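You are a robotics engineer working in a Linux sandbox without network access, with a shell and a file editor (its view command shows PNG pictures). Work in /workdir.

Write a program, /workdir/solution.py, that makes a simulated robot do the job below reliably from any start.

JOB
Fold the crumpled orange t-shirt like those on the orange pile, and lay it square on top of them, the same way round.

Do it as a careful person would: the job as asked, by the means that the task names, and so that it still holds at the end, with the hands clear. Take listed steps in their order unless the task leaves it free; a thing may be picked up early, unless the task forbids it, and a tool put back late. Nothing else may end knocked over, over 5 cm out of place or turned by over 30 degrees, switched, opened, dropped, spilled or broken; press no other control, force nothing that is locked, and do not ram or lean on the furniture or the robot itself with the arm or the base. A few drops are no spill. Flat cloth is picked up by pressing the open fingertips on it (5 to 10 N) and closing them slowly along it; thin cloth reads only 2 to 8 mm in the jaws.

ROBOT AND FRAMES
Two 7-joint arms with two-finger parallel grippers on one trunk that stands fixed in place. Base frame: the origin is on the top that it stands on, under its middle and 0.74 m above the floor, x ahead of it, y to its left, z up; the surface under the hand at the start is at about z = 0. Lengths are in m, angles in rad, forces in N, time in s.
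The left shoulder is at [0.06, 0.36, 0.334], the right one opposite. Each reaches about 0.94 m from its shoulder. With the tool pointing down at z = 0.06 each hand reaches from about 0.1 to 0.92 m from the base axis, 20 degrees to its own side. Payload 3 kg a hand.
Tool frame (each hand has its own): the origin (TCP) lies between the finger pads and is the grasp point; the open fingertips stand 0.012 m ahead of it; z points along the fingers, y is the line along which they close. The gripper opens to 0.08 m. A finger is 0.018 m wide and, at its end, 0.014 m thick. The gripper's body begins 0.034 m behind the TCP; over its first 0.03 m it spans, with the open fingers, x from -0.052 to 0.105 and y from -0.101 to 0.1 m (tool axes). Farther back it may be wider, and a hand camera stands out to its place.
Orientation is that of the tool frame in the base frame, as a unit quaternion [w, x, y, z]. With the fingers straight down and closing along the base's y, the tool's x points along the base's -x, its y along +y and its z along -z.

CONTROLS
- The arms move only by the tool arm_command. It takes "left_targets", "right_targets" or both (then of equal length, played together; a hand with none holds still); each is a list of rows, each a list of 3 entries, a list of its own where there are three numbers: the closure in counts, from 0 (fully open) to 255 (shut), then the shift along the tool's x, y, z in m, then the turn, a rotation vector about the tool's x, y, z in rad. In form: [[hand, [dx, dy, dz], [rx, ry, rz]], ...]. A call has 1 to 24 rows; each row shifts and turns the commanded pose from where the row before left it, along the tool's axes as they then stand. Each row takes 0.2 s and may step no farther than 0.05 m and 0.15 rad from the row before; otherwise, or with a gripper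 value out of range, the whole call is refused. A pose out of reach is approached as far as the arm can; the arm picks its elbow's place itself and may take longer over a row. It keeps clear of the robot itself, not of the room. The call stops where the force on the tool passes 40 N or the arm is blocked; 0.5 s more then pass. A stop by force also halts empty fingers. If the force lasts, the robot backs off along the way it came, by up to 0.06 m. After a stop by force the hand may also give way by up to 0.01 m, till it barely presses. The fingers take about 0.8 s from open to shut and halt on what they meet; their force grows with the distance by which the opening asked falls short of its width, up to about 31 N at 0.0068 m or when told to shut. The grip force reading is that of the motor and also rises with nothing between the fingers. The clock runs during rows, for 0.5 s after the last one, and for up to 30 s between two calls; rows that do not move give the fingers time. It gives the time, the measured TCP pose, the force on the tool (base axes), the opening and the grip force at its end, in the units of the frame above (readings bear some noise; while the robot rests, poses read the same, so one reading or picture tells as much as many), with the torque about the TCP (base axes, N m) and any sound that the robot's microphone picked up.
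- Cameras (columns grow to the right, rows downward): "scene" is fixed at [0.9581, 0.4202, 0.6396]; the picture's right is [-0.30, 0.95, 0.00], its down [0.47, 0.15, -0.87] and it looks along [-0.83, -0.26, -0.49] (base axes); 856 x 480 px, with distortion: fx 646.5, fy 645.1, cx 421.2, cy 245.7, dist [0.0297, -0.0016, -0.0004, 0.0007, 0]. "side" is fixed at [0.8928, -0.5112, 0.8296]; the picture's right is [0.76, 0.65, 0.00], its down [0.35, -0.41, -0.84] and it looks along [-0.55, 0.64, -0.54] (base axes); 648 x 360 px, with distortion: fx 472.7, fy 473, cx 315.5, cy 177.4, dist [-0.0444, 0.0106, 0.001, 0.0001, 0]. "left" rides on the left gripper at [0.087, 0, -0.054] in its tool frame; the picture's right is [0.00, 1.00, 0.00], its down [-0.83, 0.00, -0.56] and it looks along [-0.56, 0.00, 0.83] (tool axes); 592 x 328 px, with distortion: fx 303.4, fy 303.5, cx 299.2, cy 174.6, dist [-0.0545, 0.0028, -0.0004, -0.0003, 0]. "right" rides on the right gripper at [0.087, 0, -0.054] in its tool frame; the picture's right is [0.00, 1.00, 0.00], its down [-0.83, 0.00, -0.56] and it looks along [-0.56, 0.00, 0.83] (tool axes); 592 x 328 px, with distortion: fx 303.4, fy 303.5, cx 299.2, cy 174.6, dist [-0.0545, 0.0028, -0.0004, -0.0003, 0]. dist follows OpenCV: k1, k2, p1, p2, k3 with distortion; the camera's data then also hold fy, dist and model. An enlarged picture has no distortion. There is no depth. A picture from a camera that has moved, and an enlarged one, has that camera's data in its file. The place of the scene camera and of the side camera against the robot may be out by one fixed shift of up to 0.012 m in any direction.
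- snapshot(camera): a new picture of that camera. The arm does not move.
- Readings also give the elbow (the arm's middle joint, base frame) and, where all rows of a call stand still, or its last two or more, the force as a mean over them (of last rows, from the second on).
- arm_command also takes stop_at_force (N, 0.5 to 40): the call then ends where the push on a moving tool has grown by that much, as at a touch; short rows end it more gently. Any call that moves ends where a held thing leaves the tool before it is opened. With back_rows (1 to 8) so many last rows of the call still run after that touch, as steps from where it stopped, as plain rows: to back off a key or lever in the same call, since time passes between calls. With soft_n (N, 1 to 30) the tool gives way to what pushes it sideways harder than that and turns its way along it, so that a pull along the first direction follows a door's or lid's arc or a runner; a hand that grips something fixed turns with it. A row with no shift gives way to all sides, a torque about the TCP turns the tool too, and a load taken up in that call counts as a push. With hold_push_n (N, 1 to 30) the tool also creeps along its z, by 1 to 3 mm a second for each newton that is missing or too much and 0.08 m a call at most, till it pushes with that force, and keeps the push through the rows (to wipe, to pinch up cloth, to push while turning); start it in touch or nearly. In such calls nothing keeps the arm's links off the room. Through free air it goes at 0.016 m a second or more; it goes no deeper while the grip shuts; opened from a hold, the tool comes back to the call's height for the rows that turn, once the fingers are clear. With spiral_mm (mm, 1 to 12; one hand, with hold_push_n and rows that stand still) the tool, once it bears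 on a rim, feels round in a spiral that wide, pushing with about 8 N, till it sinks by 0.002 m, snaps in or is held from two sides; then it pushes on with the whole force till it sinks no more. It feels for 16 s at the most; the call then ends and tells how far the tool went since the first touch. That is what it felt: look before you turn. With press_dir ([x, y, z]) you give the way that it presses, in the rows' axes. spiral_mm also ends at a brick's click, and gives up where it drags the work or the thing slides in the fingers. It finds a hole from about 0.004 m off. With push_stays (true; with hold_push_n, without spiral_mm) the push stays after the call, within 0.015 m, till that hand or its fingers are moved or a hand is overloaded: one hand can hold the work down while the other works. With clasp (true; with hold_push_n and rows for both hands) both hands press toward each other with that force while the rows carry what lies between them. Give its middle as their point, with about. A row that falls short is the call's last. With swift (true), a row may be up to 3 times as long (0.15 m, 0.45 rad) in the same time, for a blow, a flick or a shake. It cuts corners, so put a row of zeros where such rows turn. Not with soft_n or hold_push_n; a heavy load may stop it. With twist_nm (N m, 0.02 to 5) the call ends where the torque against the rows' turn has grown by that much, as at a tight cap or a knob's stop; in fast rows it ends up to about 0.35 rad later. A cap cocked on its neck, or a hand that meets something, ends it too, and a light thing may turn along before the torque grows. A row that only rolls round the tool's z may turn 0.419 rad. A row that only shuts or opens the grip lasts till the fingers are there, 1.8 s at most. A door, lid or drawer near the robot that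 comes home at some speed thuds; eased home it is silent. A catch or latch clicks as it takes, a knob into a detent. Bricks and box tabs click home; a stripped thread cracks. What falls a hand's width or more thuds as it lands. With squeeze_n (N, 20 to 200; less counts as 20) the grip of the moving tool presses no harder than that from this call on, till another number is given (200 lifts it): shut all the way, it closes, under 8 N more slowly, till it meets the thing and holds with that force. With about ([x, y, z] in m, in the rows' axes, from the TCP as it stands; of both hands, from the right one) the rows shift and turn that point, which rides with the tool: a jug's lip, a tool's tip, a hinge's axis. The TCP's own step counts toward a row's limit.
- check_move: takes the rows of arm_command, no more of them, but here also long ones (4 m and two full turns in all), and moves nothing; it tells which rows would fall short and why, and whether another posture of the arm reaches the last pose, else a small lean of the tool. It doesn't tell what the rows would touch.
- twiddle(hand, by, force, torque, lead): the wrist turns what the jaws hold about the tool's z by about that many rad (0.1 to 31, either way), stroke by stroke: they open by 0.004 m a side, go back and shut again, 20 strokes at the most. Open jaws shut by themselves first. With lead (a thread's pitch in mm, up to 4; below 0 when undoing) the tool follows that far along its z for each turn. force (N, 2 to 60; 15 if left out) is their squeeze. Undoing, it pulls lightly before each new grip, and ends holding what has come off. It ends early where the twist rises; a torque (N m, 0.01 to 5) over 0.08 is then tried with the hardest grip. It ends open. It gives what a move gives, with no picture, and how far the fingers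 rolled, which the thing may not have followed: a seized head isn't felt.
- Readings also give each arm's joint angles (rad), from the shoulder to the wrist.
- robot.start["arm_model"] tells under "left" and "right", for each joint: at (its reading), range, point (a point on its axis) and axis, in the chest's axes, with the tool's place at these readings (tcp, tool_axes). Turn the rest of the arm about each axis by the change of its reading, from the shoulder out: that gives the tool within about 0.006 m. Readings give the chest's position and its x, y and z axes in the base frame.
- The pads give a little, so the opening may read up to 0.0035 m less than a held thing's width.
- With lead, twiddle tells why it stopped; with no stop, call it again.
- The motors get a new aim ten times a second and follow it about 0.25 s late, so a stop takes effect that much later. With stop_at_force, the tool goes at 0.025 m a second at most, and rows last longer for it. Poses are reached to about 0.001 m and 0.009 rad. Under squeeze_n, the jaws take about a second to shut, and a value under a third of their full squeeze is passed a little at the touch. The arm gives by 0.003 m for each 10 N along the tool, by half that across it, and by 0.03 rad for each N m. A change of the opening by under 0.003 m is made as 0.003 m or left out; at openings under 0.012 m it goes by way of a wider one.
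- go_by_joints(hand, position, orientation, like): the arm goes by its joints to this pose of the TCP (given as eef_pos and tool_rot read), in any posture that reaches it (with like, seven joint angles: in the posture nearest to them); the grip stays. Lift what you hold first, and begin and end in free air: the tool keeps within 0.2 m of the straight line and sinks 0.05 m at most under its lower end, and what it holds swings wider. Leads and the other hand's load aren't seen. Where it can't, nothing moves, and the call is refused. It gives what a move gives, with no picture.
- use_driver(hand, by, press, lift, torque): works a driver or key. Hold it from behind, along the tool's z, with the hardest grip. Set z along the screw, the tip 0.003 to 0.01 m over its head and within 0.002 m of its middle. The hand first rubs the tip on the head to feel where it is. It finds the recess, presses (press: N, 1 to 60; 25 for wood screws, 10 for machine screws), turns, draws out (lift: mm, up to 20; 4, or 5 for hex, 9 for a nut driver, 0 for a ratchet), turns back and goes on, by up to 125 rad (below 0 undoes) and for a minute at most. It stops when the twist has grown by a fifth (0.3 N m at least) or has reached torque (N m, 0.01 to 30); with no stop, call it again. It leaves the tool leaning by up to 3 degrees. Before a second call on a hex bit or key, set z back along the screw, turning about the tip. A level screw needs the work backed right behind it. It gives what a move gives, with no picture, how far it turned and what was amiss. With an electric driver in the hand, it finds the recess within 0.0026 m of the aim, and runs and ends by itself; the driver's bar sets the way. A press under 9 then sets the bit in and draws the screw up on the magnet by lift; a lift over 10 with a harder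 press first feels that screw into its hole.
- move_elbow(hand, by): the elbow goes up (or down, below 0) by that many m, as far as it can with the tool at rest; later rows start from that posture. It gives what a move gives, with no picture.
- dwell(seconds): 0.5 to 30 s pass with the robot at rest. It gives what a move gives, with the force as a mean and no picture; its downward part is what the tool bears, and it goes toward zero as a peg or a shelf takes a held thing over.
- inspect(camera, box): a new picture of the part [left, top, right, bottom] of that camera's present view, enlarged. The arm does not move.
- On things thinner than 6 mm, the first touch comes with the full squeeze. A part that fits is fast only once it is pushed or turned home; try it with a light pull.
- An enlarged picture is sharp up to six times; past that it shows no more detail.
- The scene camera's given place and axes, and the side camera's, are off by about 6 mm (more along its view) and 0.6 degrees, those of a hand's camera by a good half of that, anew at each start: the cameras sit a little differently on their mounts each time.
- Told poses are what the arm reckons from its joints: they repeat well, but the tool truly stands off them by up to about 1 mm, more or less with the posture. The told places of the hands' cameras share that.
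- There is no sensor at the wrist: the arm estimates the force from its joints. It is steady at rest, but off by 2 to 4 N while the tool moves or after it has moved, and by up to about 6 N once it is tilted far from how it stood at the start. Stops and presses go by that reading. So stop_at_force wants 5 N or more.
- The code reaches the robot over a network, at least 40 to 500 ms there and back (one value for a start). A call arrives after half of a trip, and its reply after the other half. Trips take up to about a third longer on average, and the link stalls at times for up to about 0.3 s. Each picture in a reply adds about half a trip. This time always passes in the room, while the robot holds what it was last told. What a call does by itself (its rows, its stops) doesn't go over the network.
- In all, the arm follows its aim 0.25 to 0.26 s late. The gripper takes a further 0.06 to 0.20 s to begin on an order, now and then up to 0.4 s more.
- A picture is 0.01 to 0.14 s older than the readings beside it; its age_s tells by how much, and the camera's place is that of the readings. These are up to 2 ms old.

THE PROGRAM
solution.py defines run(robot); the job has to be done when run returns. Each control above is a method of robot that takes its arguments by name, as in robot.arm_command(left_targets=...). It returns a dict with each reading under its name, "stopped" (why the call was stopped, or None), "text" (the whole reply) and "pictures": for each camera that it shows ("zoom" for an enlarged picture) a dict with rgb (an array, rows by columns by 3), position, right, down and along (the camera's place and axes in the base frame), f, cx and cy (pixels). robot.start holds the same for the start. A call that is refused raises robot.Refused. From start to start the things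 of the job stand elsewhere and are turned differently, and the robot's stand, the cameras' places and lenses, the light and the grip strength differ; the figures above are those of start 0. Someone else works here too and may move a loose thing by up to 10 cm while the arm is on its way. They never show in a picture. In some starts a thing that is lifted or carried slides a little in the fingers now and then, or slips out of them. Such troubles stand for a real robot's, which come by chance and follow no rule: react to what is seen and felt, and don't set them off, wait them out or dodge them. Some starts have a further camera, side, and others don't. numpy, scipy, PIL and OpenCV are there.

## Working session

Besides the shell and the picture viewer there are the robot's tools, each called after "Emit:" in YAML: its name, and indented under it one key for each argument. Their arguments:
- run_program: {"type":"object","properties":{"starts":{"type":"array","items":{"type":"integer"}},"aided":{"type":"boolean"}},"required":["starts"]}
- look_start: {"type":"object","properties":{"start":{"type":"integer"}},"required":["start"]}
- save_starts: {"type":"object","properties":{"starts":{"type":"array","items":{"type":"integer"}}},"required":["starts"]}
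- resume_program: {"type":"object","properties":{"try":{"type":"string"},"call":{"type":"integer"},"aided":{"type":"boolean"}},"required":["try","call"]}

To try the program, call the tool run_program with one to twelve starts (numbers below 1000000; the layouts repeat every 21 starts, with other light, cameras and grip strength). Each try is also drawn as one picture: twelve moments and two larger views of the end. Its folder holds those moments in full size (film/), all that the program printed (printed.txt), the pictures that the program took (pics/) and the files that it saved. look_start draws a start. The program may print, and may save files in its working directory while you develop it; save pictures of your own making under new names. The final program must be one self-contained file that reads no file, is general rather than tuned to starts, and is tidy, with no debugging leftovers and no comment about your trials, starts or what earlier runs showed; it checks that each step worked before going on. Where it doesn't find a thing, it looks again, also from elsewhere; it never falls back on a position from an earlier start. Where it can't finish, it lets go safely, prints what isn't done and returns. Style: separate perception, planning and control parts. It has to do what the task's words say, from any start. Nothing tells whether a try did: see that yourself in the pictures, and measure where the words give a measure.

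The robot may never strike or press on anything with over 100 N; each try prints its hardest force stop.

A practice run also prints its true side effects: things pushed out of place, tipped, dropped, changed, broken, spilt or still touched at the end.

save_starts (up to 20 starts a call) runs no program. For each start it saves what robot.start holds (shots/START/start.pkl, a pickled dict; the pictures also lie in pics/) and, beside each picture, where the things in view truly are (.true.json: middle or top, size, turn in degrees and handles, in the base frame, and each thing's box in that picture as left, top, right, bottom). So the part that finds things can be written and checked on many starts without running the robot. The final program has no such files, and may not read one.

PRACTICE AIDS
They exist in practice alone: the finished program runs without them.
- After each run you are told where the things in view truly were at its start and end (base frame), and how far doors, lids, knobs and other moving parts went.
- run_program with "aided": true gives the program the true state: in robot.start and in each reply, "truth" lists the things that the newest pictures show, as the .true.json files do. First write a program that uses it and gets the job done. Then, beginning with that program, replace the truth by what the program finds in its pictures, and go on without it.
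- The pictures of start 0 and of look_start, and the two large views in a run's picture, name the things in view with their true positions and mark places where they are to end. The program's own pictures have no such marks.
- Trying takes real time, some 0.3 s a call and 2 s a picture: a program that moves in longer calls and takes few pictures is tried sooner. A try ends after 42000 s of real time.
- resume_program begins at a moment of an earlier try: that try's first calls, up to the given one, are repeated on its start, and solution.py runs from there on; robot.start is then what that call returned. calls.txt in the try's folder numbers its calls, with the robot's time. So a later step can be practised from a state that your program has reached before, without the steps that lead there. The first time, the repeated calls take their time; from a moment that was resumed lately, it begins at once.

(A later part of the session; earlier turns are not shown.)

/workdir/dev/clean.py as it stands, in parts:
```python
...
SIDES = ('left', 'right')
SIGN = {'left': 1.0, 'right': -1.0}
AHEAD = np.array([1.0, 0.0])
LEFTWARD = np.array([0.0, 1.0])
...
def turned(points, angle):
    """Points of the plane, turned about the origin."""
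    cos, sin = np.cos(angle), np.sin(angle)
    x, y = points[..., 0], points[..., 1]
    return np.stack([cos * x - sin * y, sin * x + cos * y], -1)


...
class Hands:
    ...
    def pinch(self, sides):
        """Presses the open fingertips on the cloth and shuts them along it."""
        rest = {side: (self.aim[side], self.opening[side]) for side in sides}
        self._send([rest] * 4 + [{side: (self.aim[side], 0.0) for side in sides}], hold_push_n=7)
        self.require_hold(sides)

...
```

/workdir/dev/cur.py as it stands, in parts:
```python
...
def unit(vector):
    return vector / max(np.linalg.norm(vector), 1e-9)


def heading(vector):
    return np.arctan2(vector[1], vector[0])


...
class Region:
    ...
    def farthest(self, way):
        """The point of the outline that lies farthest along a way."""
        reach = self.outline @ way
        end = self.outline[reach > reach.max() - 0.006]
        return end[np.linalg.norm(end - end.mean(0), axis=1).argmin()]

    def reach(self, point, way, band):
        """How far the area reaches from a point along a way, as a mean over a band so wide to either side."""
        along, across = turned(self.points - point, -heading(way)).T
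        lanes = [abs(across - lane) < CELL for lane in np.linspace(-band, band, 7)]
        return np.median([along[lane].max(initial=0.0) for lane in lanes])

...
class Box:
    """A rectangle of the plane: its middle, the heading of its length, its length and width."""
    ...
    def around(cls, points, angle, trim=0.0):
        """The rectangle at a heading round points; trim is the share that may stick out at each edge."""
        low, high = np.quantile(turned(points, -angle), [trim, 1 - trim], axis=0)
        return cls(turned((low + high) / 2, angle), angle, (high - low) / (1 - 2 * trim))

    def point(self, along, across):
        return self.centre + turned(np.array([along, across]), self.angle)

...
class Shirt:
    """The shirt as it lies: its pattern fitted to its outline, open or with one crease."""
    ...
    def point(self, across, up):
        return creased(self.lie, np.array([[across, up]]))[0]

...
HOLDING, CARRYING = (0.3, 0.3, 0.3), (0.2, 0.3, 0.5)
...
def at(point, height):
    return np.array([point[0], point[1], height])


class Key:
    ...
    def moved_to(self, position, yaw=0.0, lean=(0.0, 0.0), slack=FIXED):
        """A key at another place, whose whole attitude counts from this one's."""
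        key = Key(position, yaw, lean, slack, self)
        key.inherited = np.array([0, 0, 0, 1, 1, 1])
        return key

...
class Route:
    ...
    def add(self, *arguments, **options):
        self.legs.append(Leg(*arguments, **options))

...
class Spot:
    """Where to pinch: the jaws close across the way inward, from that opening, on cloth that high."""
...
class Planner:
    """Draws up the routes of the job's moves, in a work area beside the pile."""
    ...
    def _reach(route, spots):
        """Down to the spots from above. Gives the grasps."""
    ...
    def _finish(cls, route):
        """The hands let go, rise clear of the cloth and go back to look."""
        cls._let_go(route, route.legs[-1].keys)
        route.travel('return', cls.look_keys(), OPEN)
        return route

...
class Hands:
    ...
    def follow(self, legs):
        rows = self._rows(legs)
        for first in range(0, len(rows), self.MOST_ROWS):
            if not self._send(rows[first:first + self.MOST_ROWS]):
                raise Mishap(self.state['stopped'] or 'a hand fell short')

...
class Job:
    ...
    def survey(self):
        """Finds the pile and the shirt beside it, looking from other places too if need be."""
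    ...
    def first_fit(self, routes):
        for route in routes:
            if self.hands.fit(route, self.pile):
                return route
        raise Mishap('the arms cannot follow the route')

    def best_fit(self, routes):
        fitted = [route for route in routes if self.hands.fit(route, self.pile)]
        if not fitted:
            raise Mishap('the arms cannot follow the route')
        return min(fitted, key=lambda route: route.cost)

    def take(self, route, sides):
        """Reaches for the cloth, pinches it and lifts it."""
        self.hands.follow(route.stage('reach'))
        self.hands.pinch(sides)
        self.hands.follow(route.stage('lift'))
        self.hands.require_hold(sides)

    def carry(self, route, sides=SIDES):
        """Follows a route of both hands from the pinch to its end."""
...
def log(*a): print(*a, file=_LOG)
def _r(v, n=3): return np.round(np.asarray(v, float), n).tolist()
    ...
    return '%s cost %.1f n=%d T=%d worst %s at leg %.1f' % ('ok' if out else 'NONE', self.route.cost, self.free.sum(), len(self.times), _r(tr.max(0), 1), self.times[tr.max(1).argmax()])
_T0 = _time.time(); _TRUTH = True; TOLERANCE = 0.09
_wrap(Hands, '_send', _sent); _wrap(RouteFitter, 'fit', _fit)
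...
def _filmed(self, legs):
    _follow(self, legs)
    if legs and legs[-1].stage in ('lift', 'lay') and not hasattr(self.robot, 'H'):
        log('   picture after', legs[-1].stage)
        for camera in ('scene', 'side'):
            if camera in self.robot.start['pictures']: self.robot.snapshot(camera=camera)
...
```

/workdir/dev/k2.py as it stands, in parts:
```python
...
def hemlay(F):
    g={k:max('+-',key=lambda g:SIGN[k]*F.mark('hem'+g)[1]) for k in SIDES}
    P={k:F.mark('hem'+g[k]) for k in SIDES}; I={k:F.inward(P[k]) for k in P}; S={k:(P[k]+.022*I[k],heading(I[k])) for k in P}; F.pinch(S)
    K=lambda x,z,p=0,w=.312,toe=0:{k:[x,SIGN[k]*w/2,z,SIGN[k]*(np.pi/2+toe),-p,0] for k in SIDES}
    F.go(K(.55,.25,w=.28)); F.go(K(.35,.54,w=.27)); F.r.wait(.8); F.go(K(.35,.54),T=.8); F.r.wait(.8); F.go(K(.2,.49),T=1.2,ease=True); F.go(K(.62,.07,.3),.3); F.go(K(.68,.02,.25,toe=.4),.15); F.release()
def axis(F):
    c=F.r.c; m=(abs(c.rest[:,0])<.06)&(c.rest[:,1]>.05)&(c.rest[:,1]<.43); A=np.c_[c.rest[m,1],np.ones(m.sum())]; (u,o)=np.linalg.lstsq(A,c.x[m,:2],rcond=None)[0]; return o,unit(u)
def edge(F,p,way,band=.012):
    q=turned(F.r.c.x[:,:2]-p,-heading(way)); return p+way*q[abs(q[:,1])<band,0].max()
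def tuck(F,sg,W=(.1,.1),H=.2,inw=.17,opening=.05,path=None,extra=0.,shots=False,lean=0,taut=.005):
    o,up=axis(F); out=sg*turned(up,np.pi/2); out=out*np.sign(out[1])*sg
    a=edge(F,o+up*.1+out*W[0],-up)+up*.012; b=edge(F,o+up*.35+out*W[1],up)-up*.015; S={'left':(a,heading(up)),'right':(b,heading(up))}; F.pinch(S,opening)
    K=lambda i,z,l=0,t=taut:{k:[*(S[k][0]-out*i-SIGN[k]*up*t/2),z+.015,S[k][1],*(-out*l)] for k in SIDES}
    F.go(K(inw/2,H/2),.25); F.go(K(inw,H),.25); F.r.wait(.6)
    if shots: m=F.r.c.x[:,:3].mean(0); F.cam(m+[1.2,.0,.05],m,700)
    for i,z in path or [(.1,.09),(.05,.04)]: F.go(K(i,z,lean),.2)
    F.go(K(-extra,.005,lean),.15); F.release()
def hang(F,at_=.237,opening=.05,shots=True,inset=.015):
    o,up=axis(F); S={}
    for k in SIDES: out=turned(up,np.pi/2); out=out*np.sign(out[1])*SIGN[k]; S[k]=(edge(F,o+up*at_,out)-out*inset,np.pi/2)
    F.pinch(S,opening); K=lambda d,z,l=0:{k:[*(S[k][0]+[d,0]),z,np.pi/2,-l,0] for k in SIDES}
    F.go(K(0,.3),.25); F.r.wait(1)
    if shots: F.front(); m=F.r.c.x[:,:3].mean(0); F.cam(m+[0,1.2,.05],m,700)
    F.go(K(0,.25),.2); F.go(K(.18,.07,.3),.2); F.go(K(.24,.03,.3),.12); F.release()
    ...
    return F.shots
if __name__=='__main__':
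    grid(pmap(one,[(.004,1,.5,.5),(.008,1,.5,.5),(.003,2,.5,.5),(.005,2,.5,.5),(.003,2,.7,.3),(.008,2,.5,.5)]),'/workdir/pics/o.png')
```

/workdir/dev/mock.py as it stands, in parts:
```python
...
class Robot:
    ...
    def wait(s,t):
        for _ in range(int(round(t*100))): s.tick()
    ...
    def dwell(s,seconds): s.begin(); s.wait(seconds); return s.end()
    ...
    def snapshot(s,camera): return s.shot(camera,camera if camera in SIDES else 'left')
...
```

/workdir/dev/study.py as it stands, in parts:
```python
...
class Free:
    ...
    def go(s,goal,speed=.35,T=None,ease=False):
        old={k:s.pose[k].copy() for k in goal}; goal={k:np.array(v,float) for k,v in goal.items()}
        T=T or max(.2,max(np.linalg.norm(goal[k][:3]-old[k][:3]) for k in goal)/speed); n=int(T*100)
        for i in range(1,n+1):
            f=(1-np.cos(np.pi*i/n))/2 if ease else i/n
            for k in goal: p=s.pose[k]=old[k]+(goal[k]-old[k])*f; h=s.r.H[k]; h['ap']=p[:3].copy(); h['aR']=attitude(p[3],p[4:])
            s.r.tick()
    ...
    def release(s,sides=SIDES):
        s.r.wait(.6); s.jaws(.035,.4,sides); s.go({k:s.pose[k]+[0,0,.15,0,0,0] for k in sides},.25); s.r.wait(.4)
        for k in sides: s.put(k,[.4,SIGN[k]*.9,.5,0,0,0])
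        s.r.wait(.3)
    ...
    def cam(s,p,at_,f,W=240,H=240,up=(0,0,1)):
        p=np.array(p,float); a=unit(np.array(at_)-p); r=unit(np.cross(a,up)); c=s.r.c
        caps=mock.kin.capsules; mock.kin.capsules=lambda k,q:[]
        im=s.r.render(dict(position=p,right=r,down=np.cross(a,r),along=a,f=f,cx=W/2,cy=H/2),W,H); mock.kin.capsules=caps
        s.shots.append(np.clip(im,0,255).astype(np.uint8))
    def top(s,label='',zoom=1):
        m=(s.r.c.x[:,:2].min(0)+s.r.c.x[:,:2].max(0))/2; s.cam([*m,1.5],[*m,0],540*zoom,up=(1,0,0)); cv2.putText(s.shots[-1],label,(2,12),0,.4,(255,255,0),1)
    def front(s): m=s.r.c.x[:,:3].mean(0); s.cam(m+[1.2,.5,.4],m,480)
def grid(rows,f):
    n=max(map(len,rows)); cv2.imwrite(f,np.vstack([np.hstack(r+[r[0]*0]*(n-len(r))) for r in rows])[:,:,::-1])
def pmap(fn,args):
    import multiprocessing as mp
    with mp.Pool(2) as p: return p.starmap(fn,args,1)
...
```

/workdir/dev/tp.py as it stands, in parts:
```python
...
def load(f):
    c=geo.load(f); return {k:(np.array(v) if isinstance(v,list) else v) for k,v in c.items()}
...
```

View /workdir/pics/o.png

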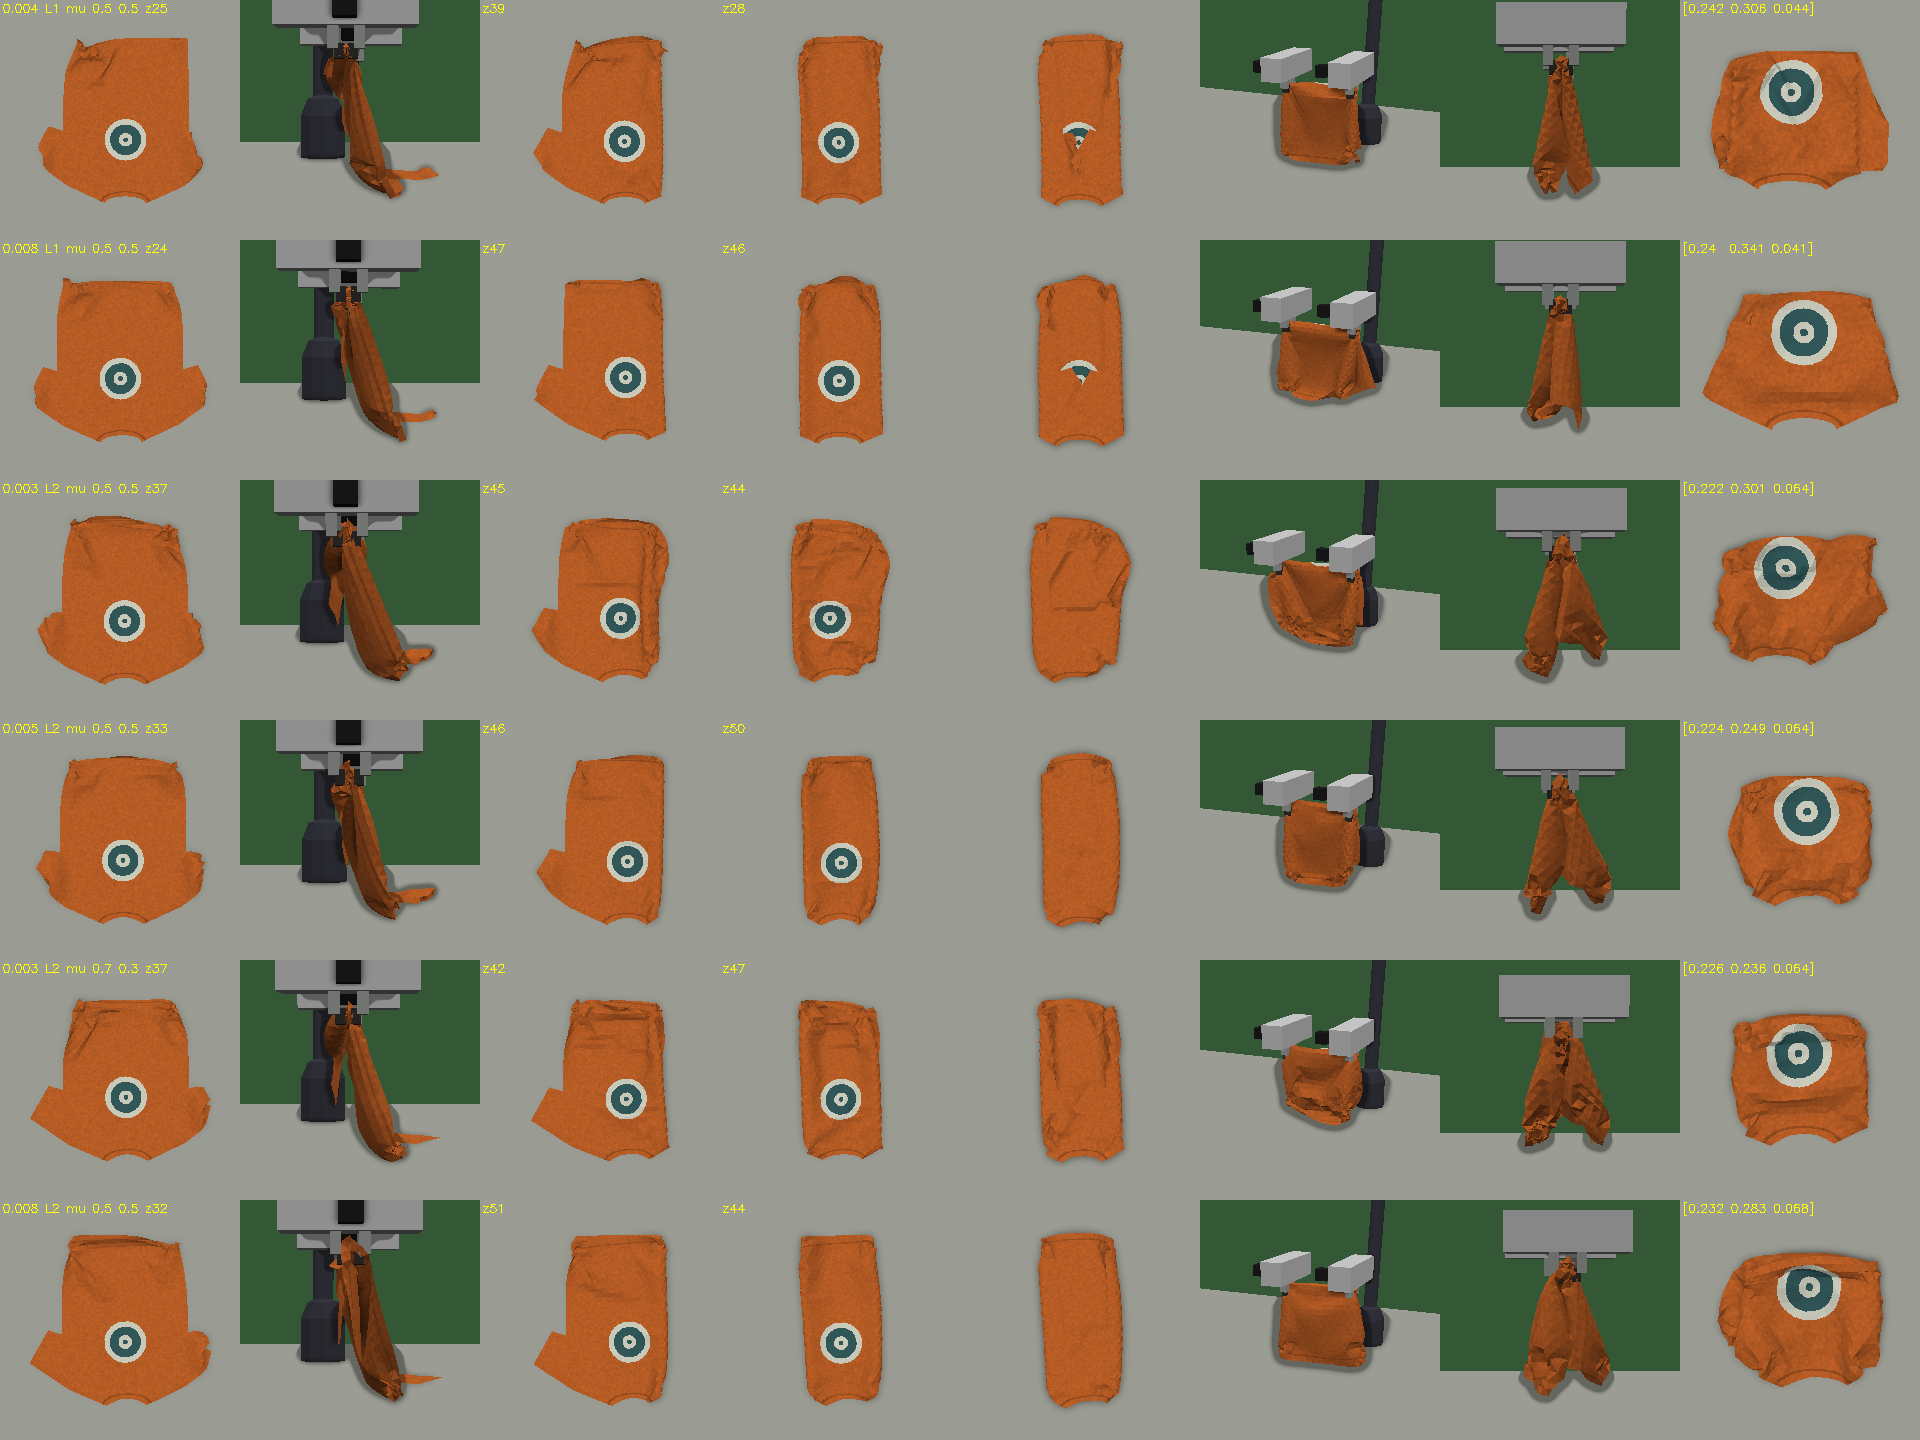

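```bash
cd /workdir/dev; cat > k3.py <<'E'
from k2 import *
def strip(bendk,layers,mu,mut):
    f='/workdir/dev/heaps/strip_%g_%d_%g_%g.npy'%(bendk,layers,mu,mut)
    F=Free(1,(.43,0,1.5708,True),bendk=bendk,layers=layers,mu=mu,mu_table=mut,h=.014 if layers==1 else .016)
    if os.path.exists(f): F.r.c.x[:]=np.load(f); F.r.c.v[:]=0
    else: hemlay(F); tuck(F,-1); tuck(F,1); np.save(f,F.r.c.x)
    return F
def side(F,f=700): m=F.r.c.x[:,:3].mean(0); F.cam(m+[0,1.2,.1],m,f)
def roll(F,H,back,fwd,top=.245,shots=True,inset=.015,opening=.05):
    o,up=axis(F); S={}; x=F.r.c.x[:,:2]; at_=((x-o)@up).max()-top
    for k in SIDES: out=turned(up,np.pi/2); out=out*np.sign(out[1])*SIGN[k]; S[k]=(edge(F,o+up*at_,out)-out*inset,np.pi/2)
    F.pinch(S,opening); K=lambda d,z,l=0:{k:[*(S[k][0]+[d,0]),z,np.pi/2,-l,0] for k in SIDES}
    F.go(K(-back,H),.2); F.r.wait(.3)
    if shots: side(F)
    F.go(K((fwd-H-back)/2,H),.2)
    if shots: side(F)
    F.go(K(fwd-H,H),.2)
    if shots: side(F)
    F.go(K(fwd,.025,.3),.2); F.release()
def uhang(F,across=.075,inset=.02,opening=.05,shots=True):
    x=F.r.c.x[:,:2]; m=(x.min(0)+x.max(0))/2; S={k:(edge(F,m+[0,SIGN[k]*across],-AHEAD)+[inset,0],np.pi/2) for k in SIDES}
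    F.pinch(S,opening); K=lambda d,z,l=0:{k:[*(S[k][0]+[d,0]),z,np.pi/2,l,0] for k in SIDES}
    F.go(K(.17,.19),.2); F.go(K(.2,.3),.2); F.r.wait(1)
    if shots: F.front(); side(F)
    F.go(K(.2,.25),.2); F.go(K(.03,.07,.3),.2); F.go(K(-.03,.03,.3),.12); F.release()
size=lambda F:'%s'%(1e3*np.ptp(F.r.c.x[:,:3],axis=0)).round().astype(int)
def one(par,H,back,fwd):
    F=strip(*par); F.top('%s'%(par,)); roll(F,H,back,fwd); F.top('%s '%H+size(F),1.6); uhang(F); F.top(size(F),1.6)
    return F.shots
PARS=[(.004,1,.5,.5),(.008,1,.5,.5),(.005,2,.5,.5),(.003,2,.7,.3)]
if __name__=='__main__':
    grid(pmap(one,[(p,*v) for v in((.12,.09,.32),(.18,.15,.2)) for p in PARS]),'/workdir/pics/o.png')
E
time python3 k3.py
```

```text
real	1m31.480s
user	2m58.151s
sys	0m0.469s
```

View /workdir/pics/o.png

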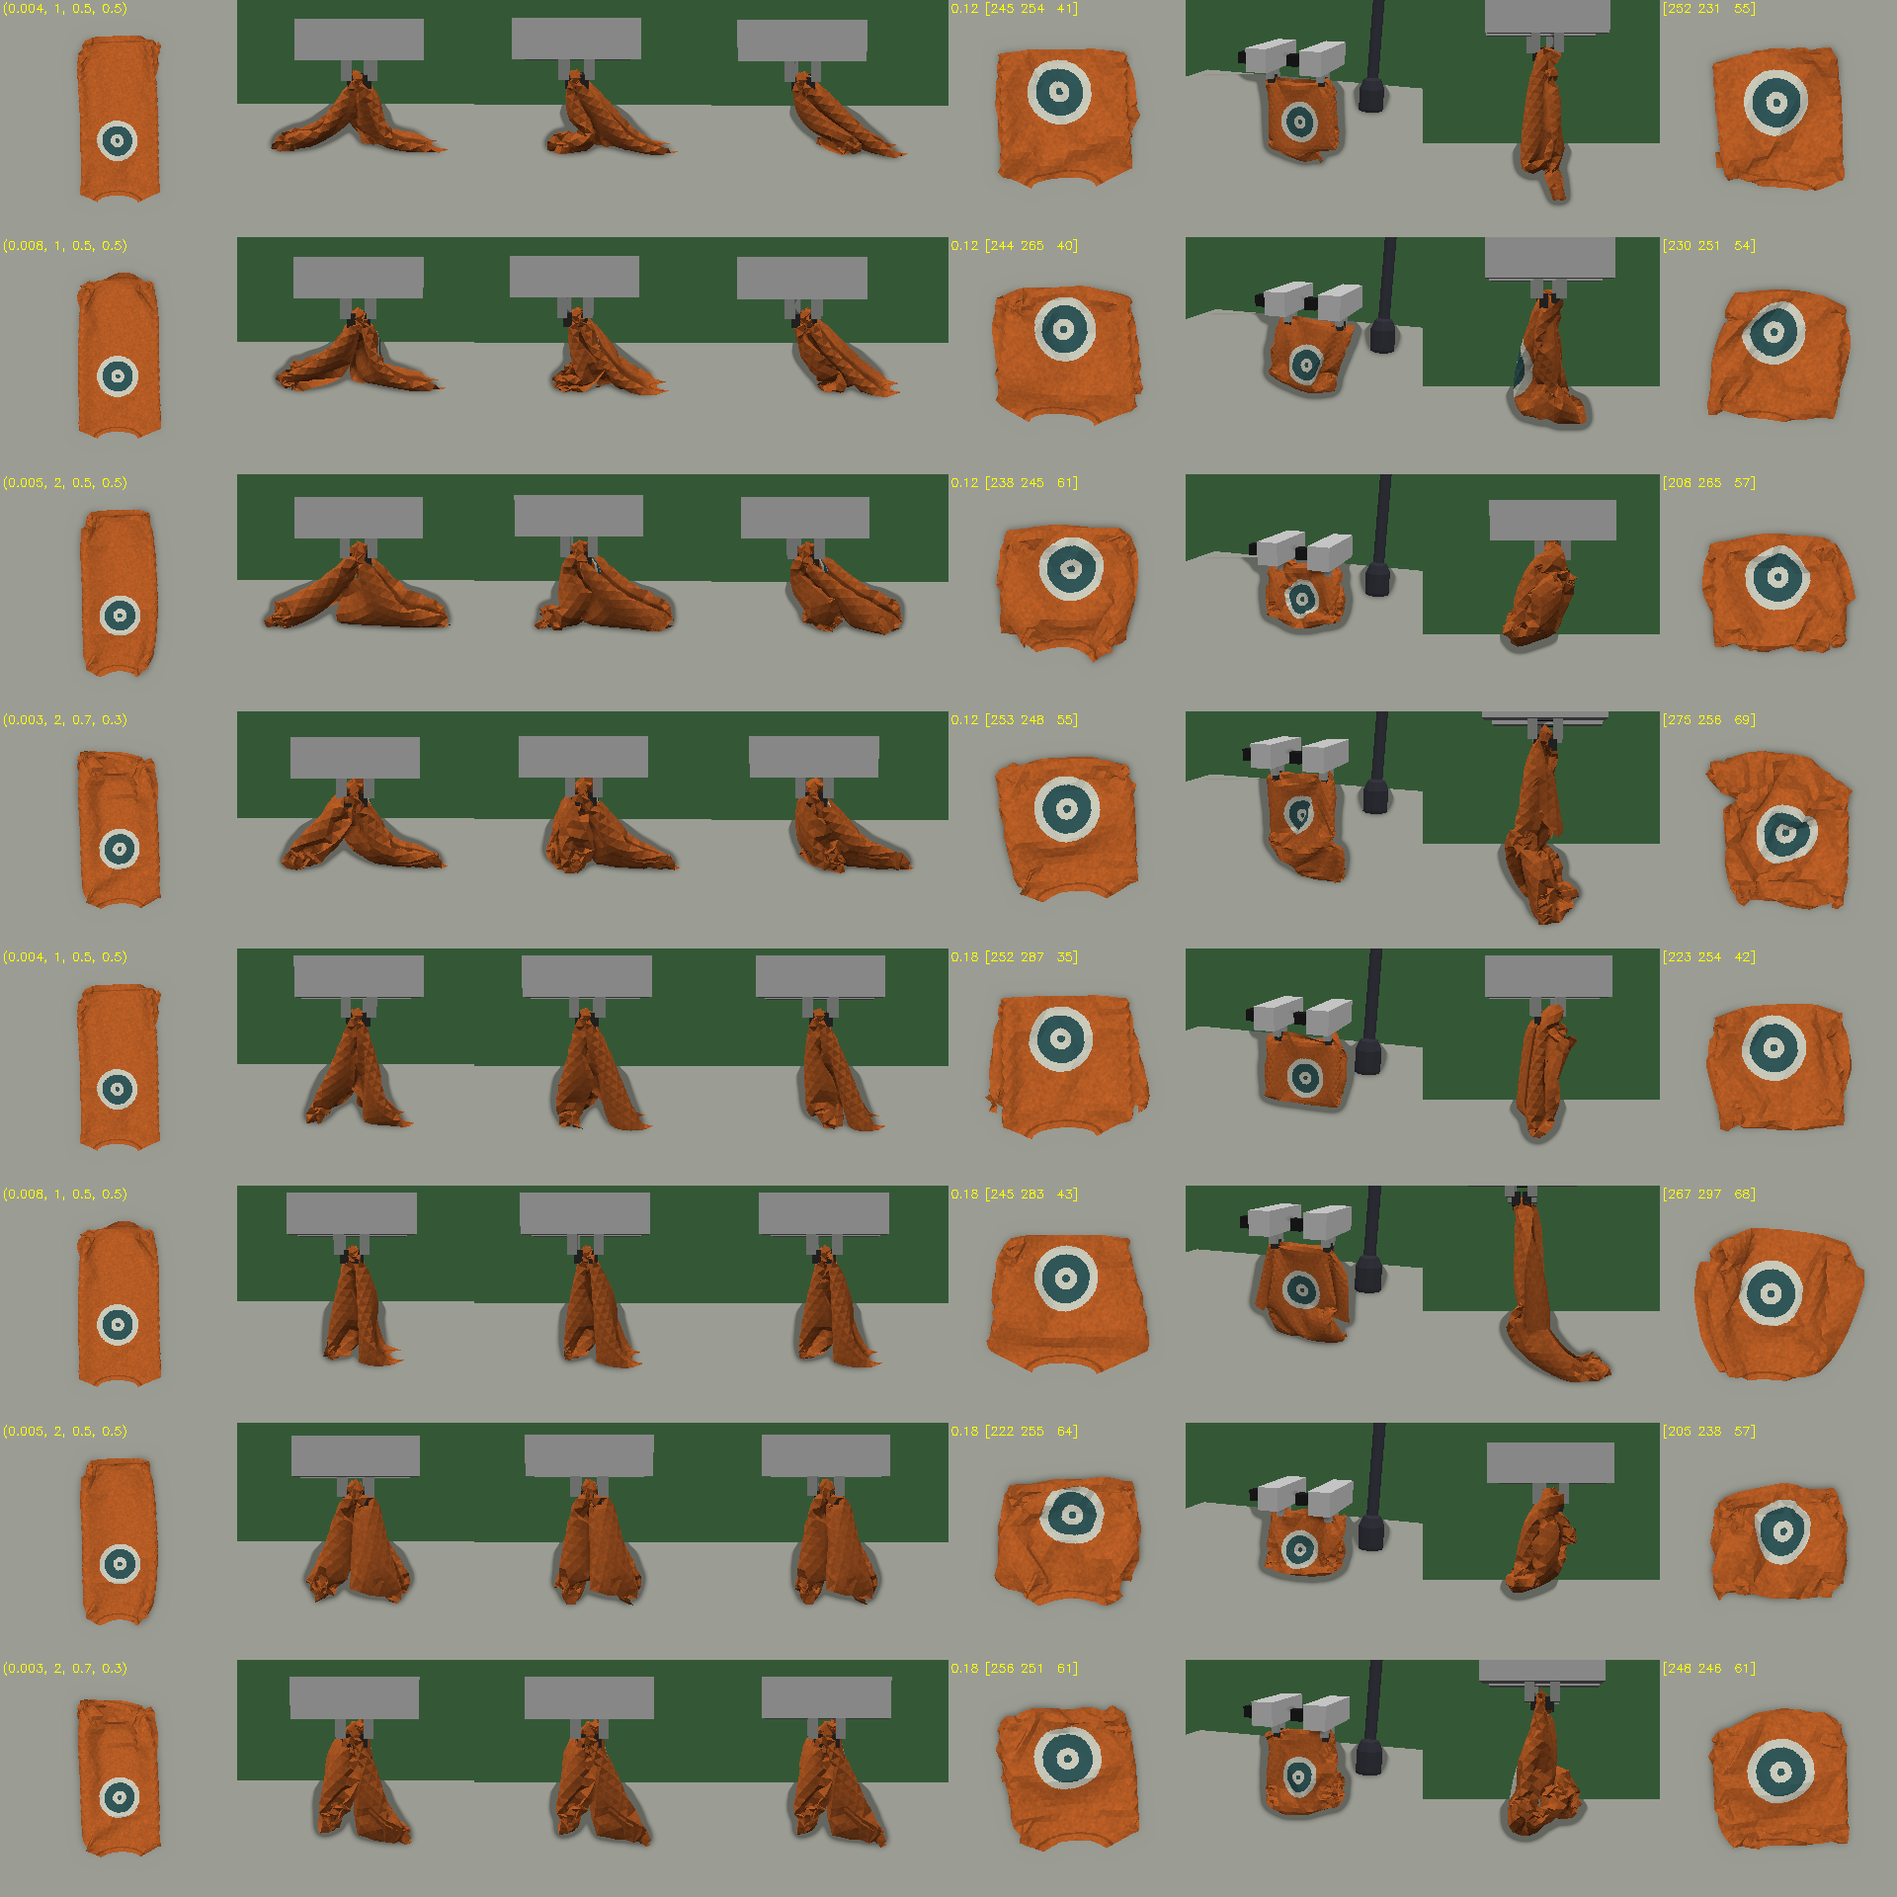

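```bash
cd /workdir/dev; cat > k4.py <<'E'
from k3 import *
def packet(bendk,layers,mu,mut):
    f='/workdir/dev/heaps/packet_%g_%d_%g_%g.npy'%(bendk,layers,mu,mut)
    F=Free(1,(.43,0,1.5708,True),bendk=bendk,layers=layers,mu=mu,mu_table=mut,h=.014 if layers==1 else .016)
    if os.path.exists(f): F.r.c.x[:]=np.load(f); F.r.c.v[:]=0
    else: hemlay(F); tuck(F,-1,W=(.088,.088)); tuck(F,1,W=(.088,.088)); roll(F,.11,.08,.38,top=.24,shots=False); np.save(f,F.r.c.x)
    x=F.r.c.x[:,:2]; F.m=(x.min(0)+x.max(0))/2; F.r.pile=F.m+[0,.28]; F.r.pile_yaw=0.
    return F
def T1(F,off=0.,yaw=0.,H=.17,inset=.01,opening=.06,push=0.):
    S={k:(edge(F,F.m+[off,0],SIGN[k]*LEFTWARD)-SIGN[k]*LEFTWARD*inset,yaw) for k in SIDES}; F.pinch(S,opening)
    K=lambda dx,dy,z:{k:[*(S[k][0]+[dx,dy]),z,yaw,0,0] for k in SIDES}
    F.go(K(0,0,H),.2); F.r.wait(.7); side(F); F.go(K(-push,.28,H),.25,ease=True); F.r.wait(.3); F.go(K(0,.28,.065),.12); F.release()
def T2(F,H=.085,inset=.01,opening=.06):
    S={k:(edge(F,F.m+[SIGN[k]*.08,0],LEFTWARD)-LEFTWARD*inset,0.) for k in SIDES}; F.pinch(S,opening)
    K=lambda dy,z,l=0:{k:[*(S[k][0]+[0,dy]),z,0,0,-l] for k in SIDES}
    F.go(K(.01,H),.2); F.go(K(.12,H),.15); F.r.wait(.3);  m=F.r.c.x[:,:3].mean(0); F.cam(m+[1.2,.0,.3],m,700); F.go(K(.28,.065,.3),.15); F.release()
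def T3(F,across=.075,inset=.0,opening=.06):
    S={k:(edge(F,F.m+[0,SIGN[k]*across],-AHEAD)+[inset,0],np.pi/2) for k in SIDES}
    F.pinch(S,opening); K=lambda d,y,z,l=0:{k:[*(S[k][0]+[d,y]),z,np.pi/2,l,0] for k in SIDES}
    F.go(K(.17,0,.19),.2); F.go(K(.2,0,.33),.2); F.go(K(.23,.28,.33),.2,ease=True); F.r.wait(.5); side(F)
    F.go(K(.23,.28,.29),.2); F.go(K(.06,.28,.11,.5),.2); F.go(K(.015,.28,.07,.5),.12); F.release()
def T5(F,H=.085,inset=.01,opening=.08):
    S={'left':(edge(F,F.m,LEFTWARD)-LEFTWARD*inset,0.)}; F.pinch(S,opening)
    K=lambda dy,z,l=0:{k:[*(S[k][0]+[0,dy]),z,0,0,-l] for k in S}
    F.go(K(.01,H),.2); F.go(K(.12,H),.15); F.r.wait(.3);  m=F.r.c.x[:,:3].mean(0); F.cam(m+[1.2,.0,.3],m,700); F.go(K(.28,.065,.3),.15); F.release(['left'])
def one(par):
    out=[]
    for i,(fn,kw) in enumerate([(T1,{}),(T1,dict(off=.05,H=.22,push=.12)),(T2,{}),(T3,{}),(T5,{})]):
        F=packet(*par)
        if not i: F.top(size(F),1.6)
        fn(F,**kw); F.top(fn.__name__+size(F),1.6); out+=F.shots
    return [cv2.resize(o,(176,176),interpolation=cv2.INTER_AREA) for o in out]
if __name__=='__main__':
    grid(pmap(one,[(p,) for p in PARS]),'/workdir/pics/o.png')
E
time python3 k4.py
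```

```text
real	2m5.982s
user	4m7.387s
sys	0m0.315s
```

View /workdir/pics/o.png

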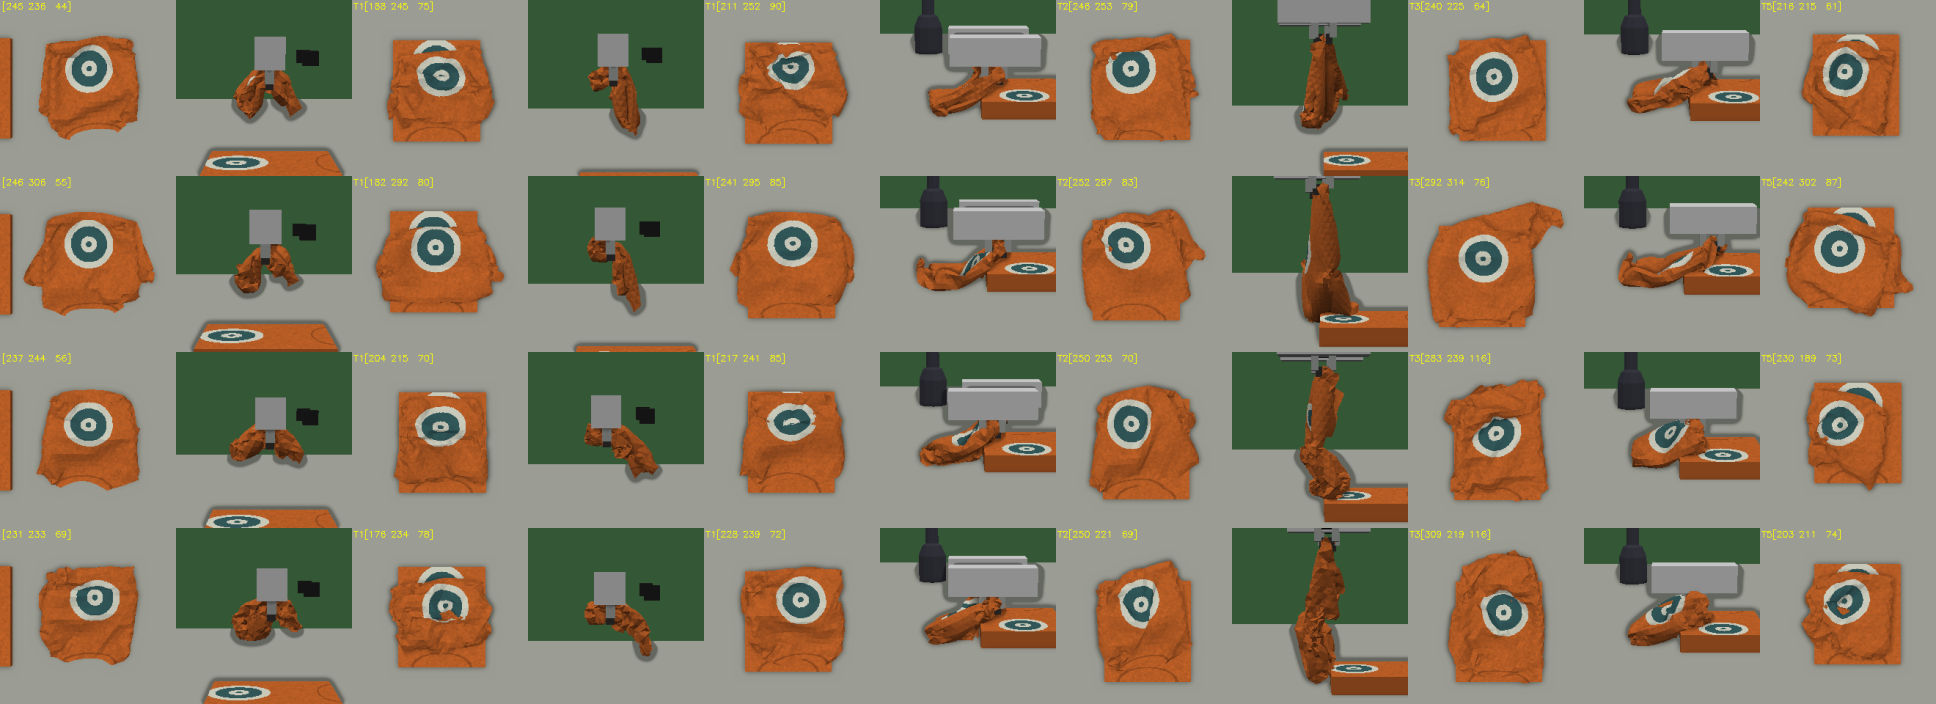

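```bash
cd /workdir; cp solution.py dev/solution_009.py; cat > solution.py <<'E'
import time
def run(robot):
    t = time.time()
    robot.dwell(seconds=4)
    print('began %.1f ended %.1f' % (t % 10000, time.time() % 10000), robot.start['clock'], sorted(robot.start))
E
```

```text
(no output)
```

Emit:
resume_program:
  try: "009_start3"
  call: 3

```text
start 3: the program ran to its end; ended at 7 s after 1 calls; force stops 0; side effects: none; picture: runs/010_start3/film.png
truly, at the start (base frame, m): orange t-shirt middle [0.347, -0.057, 0.032], its own corners (two of the hem, then the upper outer ends) [[0.316, -0.003, 0.002], [0.343, -0.074, 0.001], [0.307, -0.162, 0.007], [0.273, -0.073, 0.013]], the middle of its top edge [0.303, -0.171, 0.004], 19% lying open; folded orange t-shirt middle [0.369, 0.378, 0.031], turned 91.0 degrees
truly, at the end (base frame, m): orange t-shirt middle [0.347, -0.057, 0.032], its own corners (two of the hem, then the upper outer ends) [[0.316, -0.003, 0.002], [0.343, -0.074, 0.001], [0.307, -0.162, 0.007], [0.273, -0.073, 0.013]], the middle of its top edge [0.303, -0.171, 0.004], 19% lying open
began 6320.0 ended 6329.8 2.0 ['arm_model', 'chest axes', 'chest position', 'clock', 'left_eef_pos', 'left_elbow', 'left_gripper_force', 'left_joint angles', 'left_moment', 'left_tool_rot', 'left_width', 'left_wrist_force', 'pictures', 'right_eef_pos', 'right_elbow', 'right_gripper_force', 'right_joint angles', 'right_moment', 'right_tool_rot', 'right_width', 'right_wrist_force', 'stopped', 'taken', 'text']
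```

Emit:
resume_program:
  try: "009_start12"
  call: 3

```text
start 12: the program ran to its end; ended at 7 s after 1 calls; force stops 0; side effects: none; picture: runs/011_start12/film.png
truly, at the start (base frame, m): orange t-shirt middle [0.402, -0.006, 0.032], its own corners (two of the hem, then the upper outer ends) [[0.367, 0.044, 0.002], [0.4, -0.024, 0.001], [0.373, -0.115, 0.007], [0.331, -0.03, 0.013]], the middle of its top edge [0.37, -0.124, 0.004], 19% lying open; folded orange t-shirt middle [0.369, 0.428, 0.031], turned 91.0 degrees; folded orange t-shirt middle [0.371, 0.436, 0.01], turned 89.0 degrees
truly, at the end (base frame, m): orange t-shirt middle [0.402, -0.006, 0.032], its own corners (two of the hem, then the upper outer ends) [[0.367, 0.044, 0.002], [0.4, -0.024, 0.001], [0.373, -0.115, 0.007], [0.331, -0.03, 0.013]], the middle of its top edge [0.37, -0.124, 0.004], 19% lying open
began 6389.9 ended 6399.1 2.2 ['arm_model', 'chest axes', 'chest position', 'clock', 'left_eef_pos', 'left_elbow', 'left_gripper_force', 'left_joint angles', 'left_moment', 'left_tool_rot', 'left_width', 'left_wrist_force', 'pictures', 'right_eef_pos', 'right_elbow', 'right_gripper_force', 'right_joint angles', 'right_moment', 'right_tool_rot', 'right_width', 'right_wrist_force', 'stopped', 'taken', 'text']
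```

```bash
ls /workdir/runs | tail -3
```

```text
009_start4
010_start3
011_start12
```

```bash
cd /workdir; cat dev/build.sh; cat > dev/x1.py <<'E'

# ---- experiment: tucks and the hang by the middle
def plan_tuck(self, spots, outward):
    route = Route()
    grasps = self._reach(route, spots)
    middle = np.mean([spot.point for spot in spots.values()], axis=0)
    for stage, inward, height, lean, speed in (('lift', 0.09, 0.11, 0.0, 0.25), ('lift', 0.17, 0.215, 0.0, 0.25),
                                               ('lay', 0.10, 0.10, 0.15, 0.2), ('lay', 0.05, 0.05, 0.3, 0.2), ('lay', 0.015, 0.022, 0.3, 0.15)):
        route.add(stage, {side: grasps[side].moved_to(at(spot.point - outward * inward + 0.002 * unit(spot.point - middle), height),
                                                      lean=-outward * lean, slack=HOLDING) for side, spot in spots.items()}, speed=speed)
    return self._finish(route)
Planner.tuck = plan_tuck

def plan_hang(self, spots, way, steps):
    route = Route()
    grasps = self._reach(route, spots)
    for stage, ahead, height, lean, speed in steps:
        route.add(stage, {side: grasps[side].moved_to(at(spot.point + way * ahead, height), lean=-way * lean, slack=CARRYING)
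                          for side, spot in spots.items()}, speed=speed)
    return self._finish(route)
Planner.hang = plan_hang

def tuck(self, region, origin, up, outward, width):
    hem, top = origin + up * 0.1 + outward * width, origin + up * 0.35 + outward * width
    spots = [Spot(hem - up * (region.reach(hem, -up, 0.01) - 0.014), up), Spot(top + up * (region.reach(top, up, 0.01) - 0.02), up)]
    log('tuck at', [_r(s.point) for s in spots])
    self.carry(self.best_fit(self.planner.tuck(dict(zip(order, spots)), outward) for order in (SIDES, SIDES[::-1])))
    region = self.survey()[0]
    log('widths', [(_r(region.reach(origin + up * a, -turned(up, np.pi / 2), 0.01)), _r(region.reach(origin + up * a, turned(up, np.pi / 2), 0.01))) for a in (.03, .12, .24, .33, .42)])
    return region

def film(self):
    for camera in ('scene', 'side'):
        try: self.hands.robot.snapshot(camera=camera)
        except self.hands.robot.Refused: pass

def experiment(robot):
    job = Job(robot)
    region, teal = job.survey()
    shirt = Shirt(region, teal)
    origin, up = shirt.point(0, 0), shirt.up
    left = turned(up, np.pi / 2) * np.sign(turned(up, np.pi / 2)[1])
    for outward in (-left, left):
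        region = tuck(job, region, origin, up, outward, 0.095)
    middle = origin + up * ((region.farthest(up) - origin) @ up - 0.24)
    spots = {side: Spot(middle + SIGN[side] * left * (region.reach(middle, SIGN[side] * left, 0.02) - 0.018), left, 0.004) for side in SIDES}
    route = job.first_fit([job.planner.hang(spots, -up, [('lift', -0.07, 0.12, 0, 0.2), ('lay', -0.08, 0.30, 0, 0.2), ('lay', -0.08, 0.25, 0, 0.2),
                                                          ('lay', 0.11, 0.07, 0.2, 0.2), ('lay', 0.18, 0.03, 0.2, 0.12)])])
    job.take(route, SIDES); film(job)
    job.hands.follow(route.stage('lay')[:1]); film(job)
    job.hands.follow(route.stage('lay')[1:]); job.hands.follow(route.stage('leave', 'return'))
    region = job.survey()[0]
    box = Box.around(region.points, heading(up)); log('packet', _r(box.centre), _r(box.size))
def run(robot):
    try: experiment(robot)
    except Mishap as m: print('mishap', m)
E
python3 - <<'E'
s=open('/workdir/dev/debug.py').read()
s=s.replace("not hasattr(self.robot, 'H')","_FILM").replace("_T0 = _time.time();","_FILM = False; _T0 = _time.time();")
open('/workdir/dev/debug.py','w').write(s)
E
dev/build.sh; cat dev/cur.py dev/x1.py > dev/x.py; python3 dev/runlocal.py 3 -f /workdir/dev/x.py -k "dict(bendk=.005,flat=(.465,0,-1.5708,False))"; grep -v "^        " local/3/log.txt | cut -c1-170; cat local/3/warn.txt
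```

```text
#!/bin/bash
# build.sh [clean]
cd /workdir; cat src/[a-e]_*.py > dev/clean.py; cat dev/clean.py dev/debug.py > dev/cur.py
3 sim 70s busy 37s real 26s {'ok': False, 'edges': [-27, -408, -16, -322], 'neck': [101, -404], 'top': 1.0, 'zmax': 0.039} warn 0 |  
>> survey t=0.0
   fit ok cost 0.0 n=12 T=4 worst [0.0, 0.0, 0.0, 0.0, 0.0, 0.0] at leg 0.5 cpu 0.1
   _send 4 rows t=1.9 real=0 ok {}
   settle left t=1.9 q=[0.3, -0.3, 0.1, 1.5, 0.2, 2.2, 0.4] p=[0.363, 0.2, 0.64, 0.0, -0.35, 0.0] cpu 0.0
   settle right t=1.9 q=[0.3, -0.3, 0.0, 1.5, 0.2, 2.2, 0.4] p=[0.363, -0.2, 0.64, 0.0, -0.35, 0.0] cpu 0.0
   survey pile [0.373, 0.384] 0.7 [0.235, 0.203] print [0.436, 0.386] cpu 1.2
variant (7, 7) 2 0.05
   __init__ area 0.98 open 1 misfit 2.4 uneven 5 left -1 teal 0.0000 lie [0.22, 0.0, 4.71, 0.0, 1.0, 0.03, 0.0, 0.0] [('h', 1, [0.222, -0.164], 0.4), ('h', -1, [0.226, 0.
tuck at [[0.238, -0.091], [0.656, -0.093]]
   fit ok cost 0.0 n=72 T=25 worst [0.0, 0.0, 0.0, 0.0, 0.0, 0.0, 0.0, 0.0] at leg 0.3 cpu 0.9
   fit ok cost 2.9 n=72 T=27 worst [0.1, 0.1, 0.0, 0.0, 0.0, 0.0, 0.0, 0.0] at leg 3.0 cpu 0.6
   _send 13 rows t=9.2 real=4 ok {}
   _send 5 rows t=11.6 real=4 ok {'hold_push_n': 7}
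   _send 6 rows t=13.8 real=5 ok {}
   _send 8 rows t=16.4 real=6 ok {}
   _send 13 rows t=20.2 real=7 ok {}
>> survey t=20.2
   settle left t=20.2 q=[0.2, -0.3, 0.2, 1.6, 0.2, 2.2, 0.4] p=[0.363, 0.2, 0.64, 0.0, -0.35, 0.0] cpu 0.0
   settle right t=20.2 q=[0.1, -0.3, 0.2, 1.6, 0.2, 2.2, 0.4] p=[0.363, -0.2, 0.64, 0.0, -0.35, 0.0] cpu 0.0
   survey pile [0.373, 0.384] 0.7 [0.235, 0.203] print [0.436, 0.386] cpu 0.8
widths [(0.102, 0.148), (0.107, 0.151), (0.113, 0.151), (0.116, 0.232), (0.122, 0.144)]
tuck at [[0.236, 0.099], [0.644, 0.097]]
   fit ok cost 1.3 n=72 T=27 worst [0.2, 0.0, 0.0, 0.0, 0.0, 0.0, 0.0, 0.0] at leg 3.0 cpu 1.4
   fit ok cost 0.0 n=72 T=25 worst [0.0, 0.0, 0.0, 0.0, 0.0, 0.0, 0.0, 0.0] at leg 7.0 cpu 0.2
   _send 13 rows t=27.3 real=10 ok {}
   _send 5 rows t=29.8 real=11 ok {'hold_push_n': 7}
   _send 6 rows t=32.0 real=11 ok {}
   _send 8 rows t=34.5 real=12 ok {}
   _send 13 rows t=38.4 real=13 ok {}
>> survey t=38.4
   settle left t=40.3 q=[0.5, -0.3, -0.1, 1.5, 0.1, 2.2, 0.5] p=[0.363, 0.2, 0.64, 0.0, -0.35, 0.0] cpu 0.2
   settle right t=42.3 q=[0.5, -0.3, -0.1, 1.5, 0.1, 2.2, 0.5] p=[0.363, -0.2, 0.64, 0.0, -0.35, 0.0] cpu 0.2
   survey pile [0.374, 0.384] 0.6 [0.234, 0.203] print [0.436, 0.386] cpu 1.2
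widths [(0.088, 0.106), (0.097, 0.105), (0.109, 0.105), (0.112, 0.108), (0.116, 0.102)]
   fit ok cost 0.2 n=72 T=26 worst [0.1, 0.1, 0.0, 0.0, 0.0, 0.0, 0.0, 0.0] at leg 9.0 cpu 1.0
   _send 9 rows t=48.1 real=16 ok {}
   _send 5 rows t=50.5 real=18 ok {'hold_push_n': 7}
   _send 4 rows t=52.3 real=19 ok {}
   _send 5 rows t=55.6 real=21 ok {}
   _send 13 rows t=60.5 real=23 ok {}
   _send 9 rows t=63.6 real=25 ok {}
>> survey t=63.6
   settle left t=65.5 q=[0.5, -0.3, -0.1, 1.5, 0.1, 2.2, 0.5] p=[0.363, 0.2, 0.64, 0.0, -0.35, 0.0] cpu 0.1
   settle right t=67.5 q=[0.5, -0.3, -0.1, 1.5, 0.1, 2.2, 0.5] p=[0.363, -0.2, 0.64, 0.0, -0.35, 0.0] cpu 0.1
   survey pile [0.374, 0.384] 0.6 [0.234, 0.203] print [0.436, 0.386] cpu 0.9
packet [0.355, 0.018] [0.25, 0.3]
```

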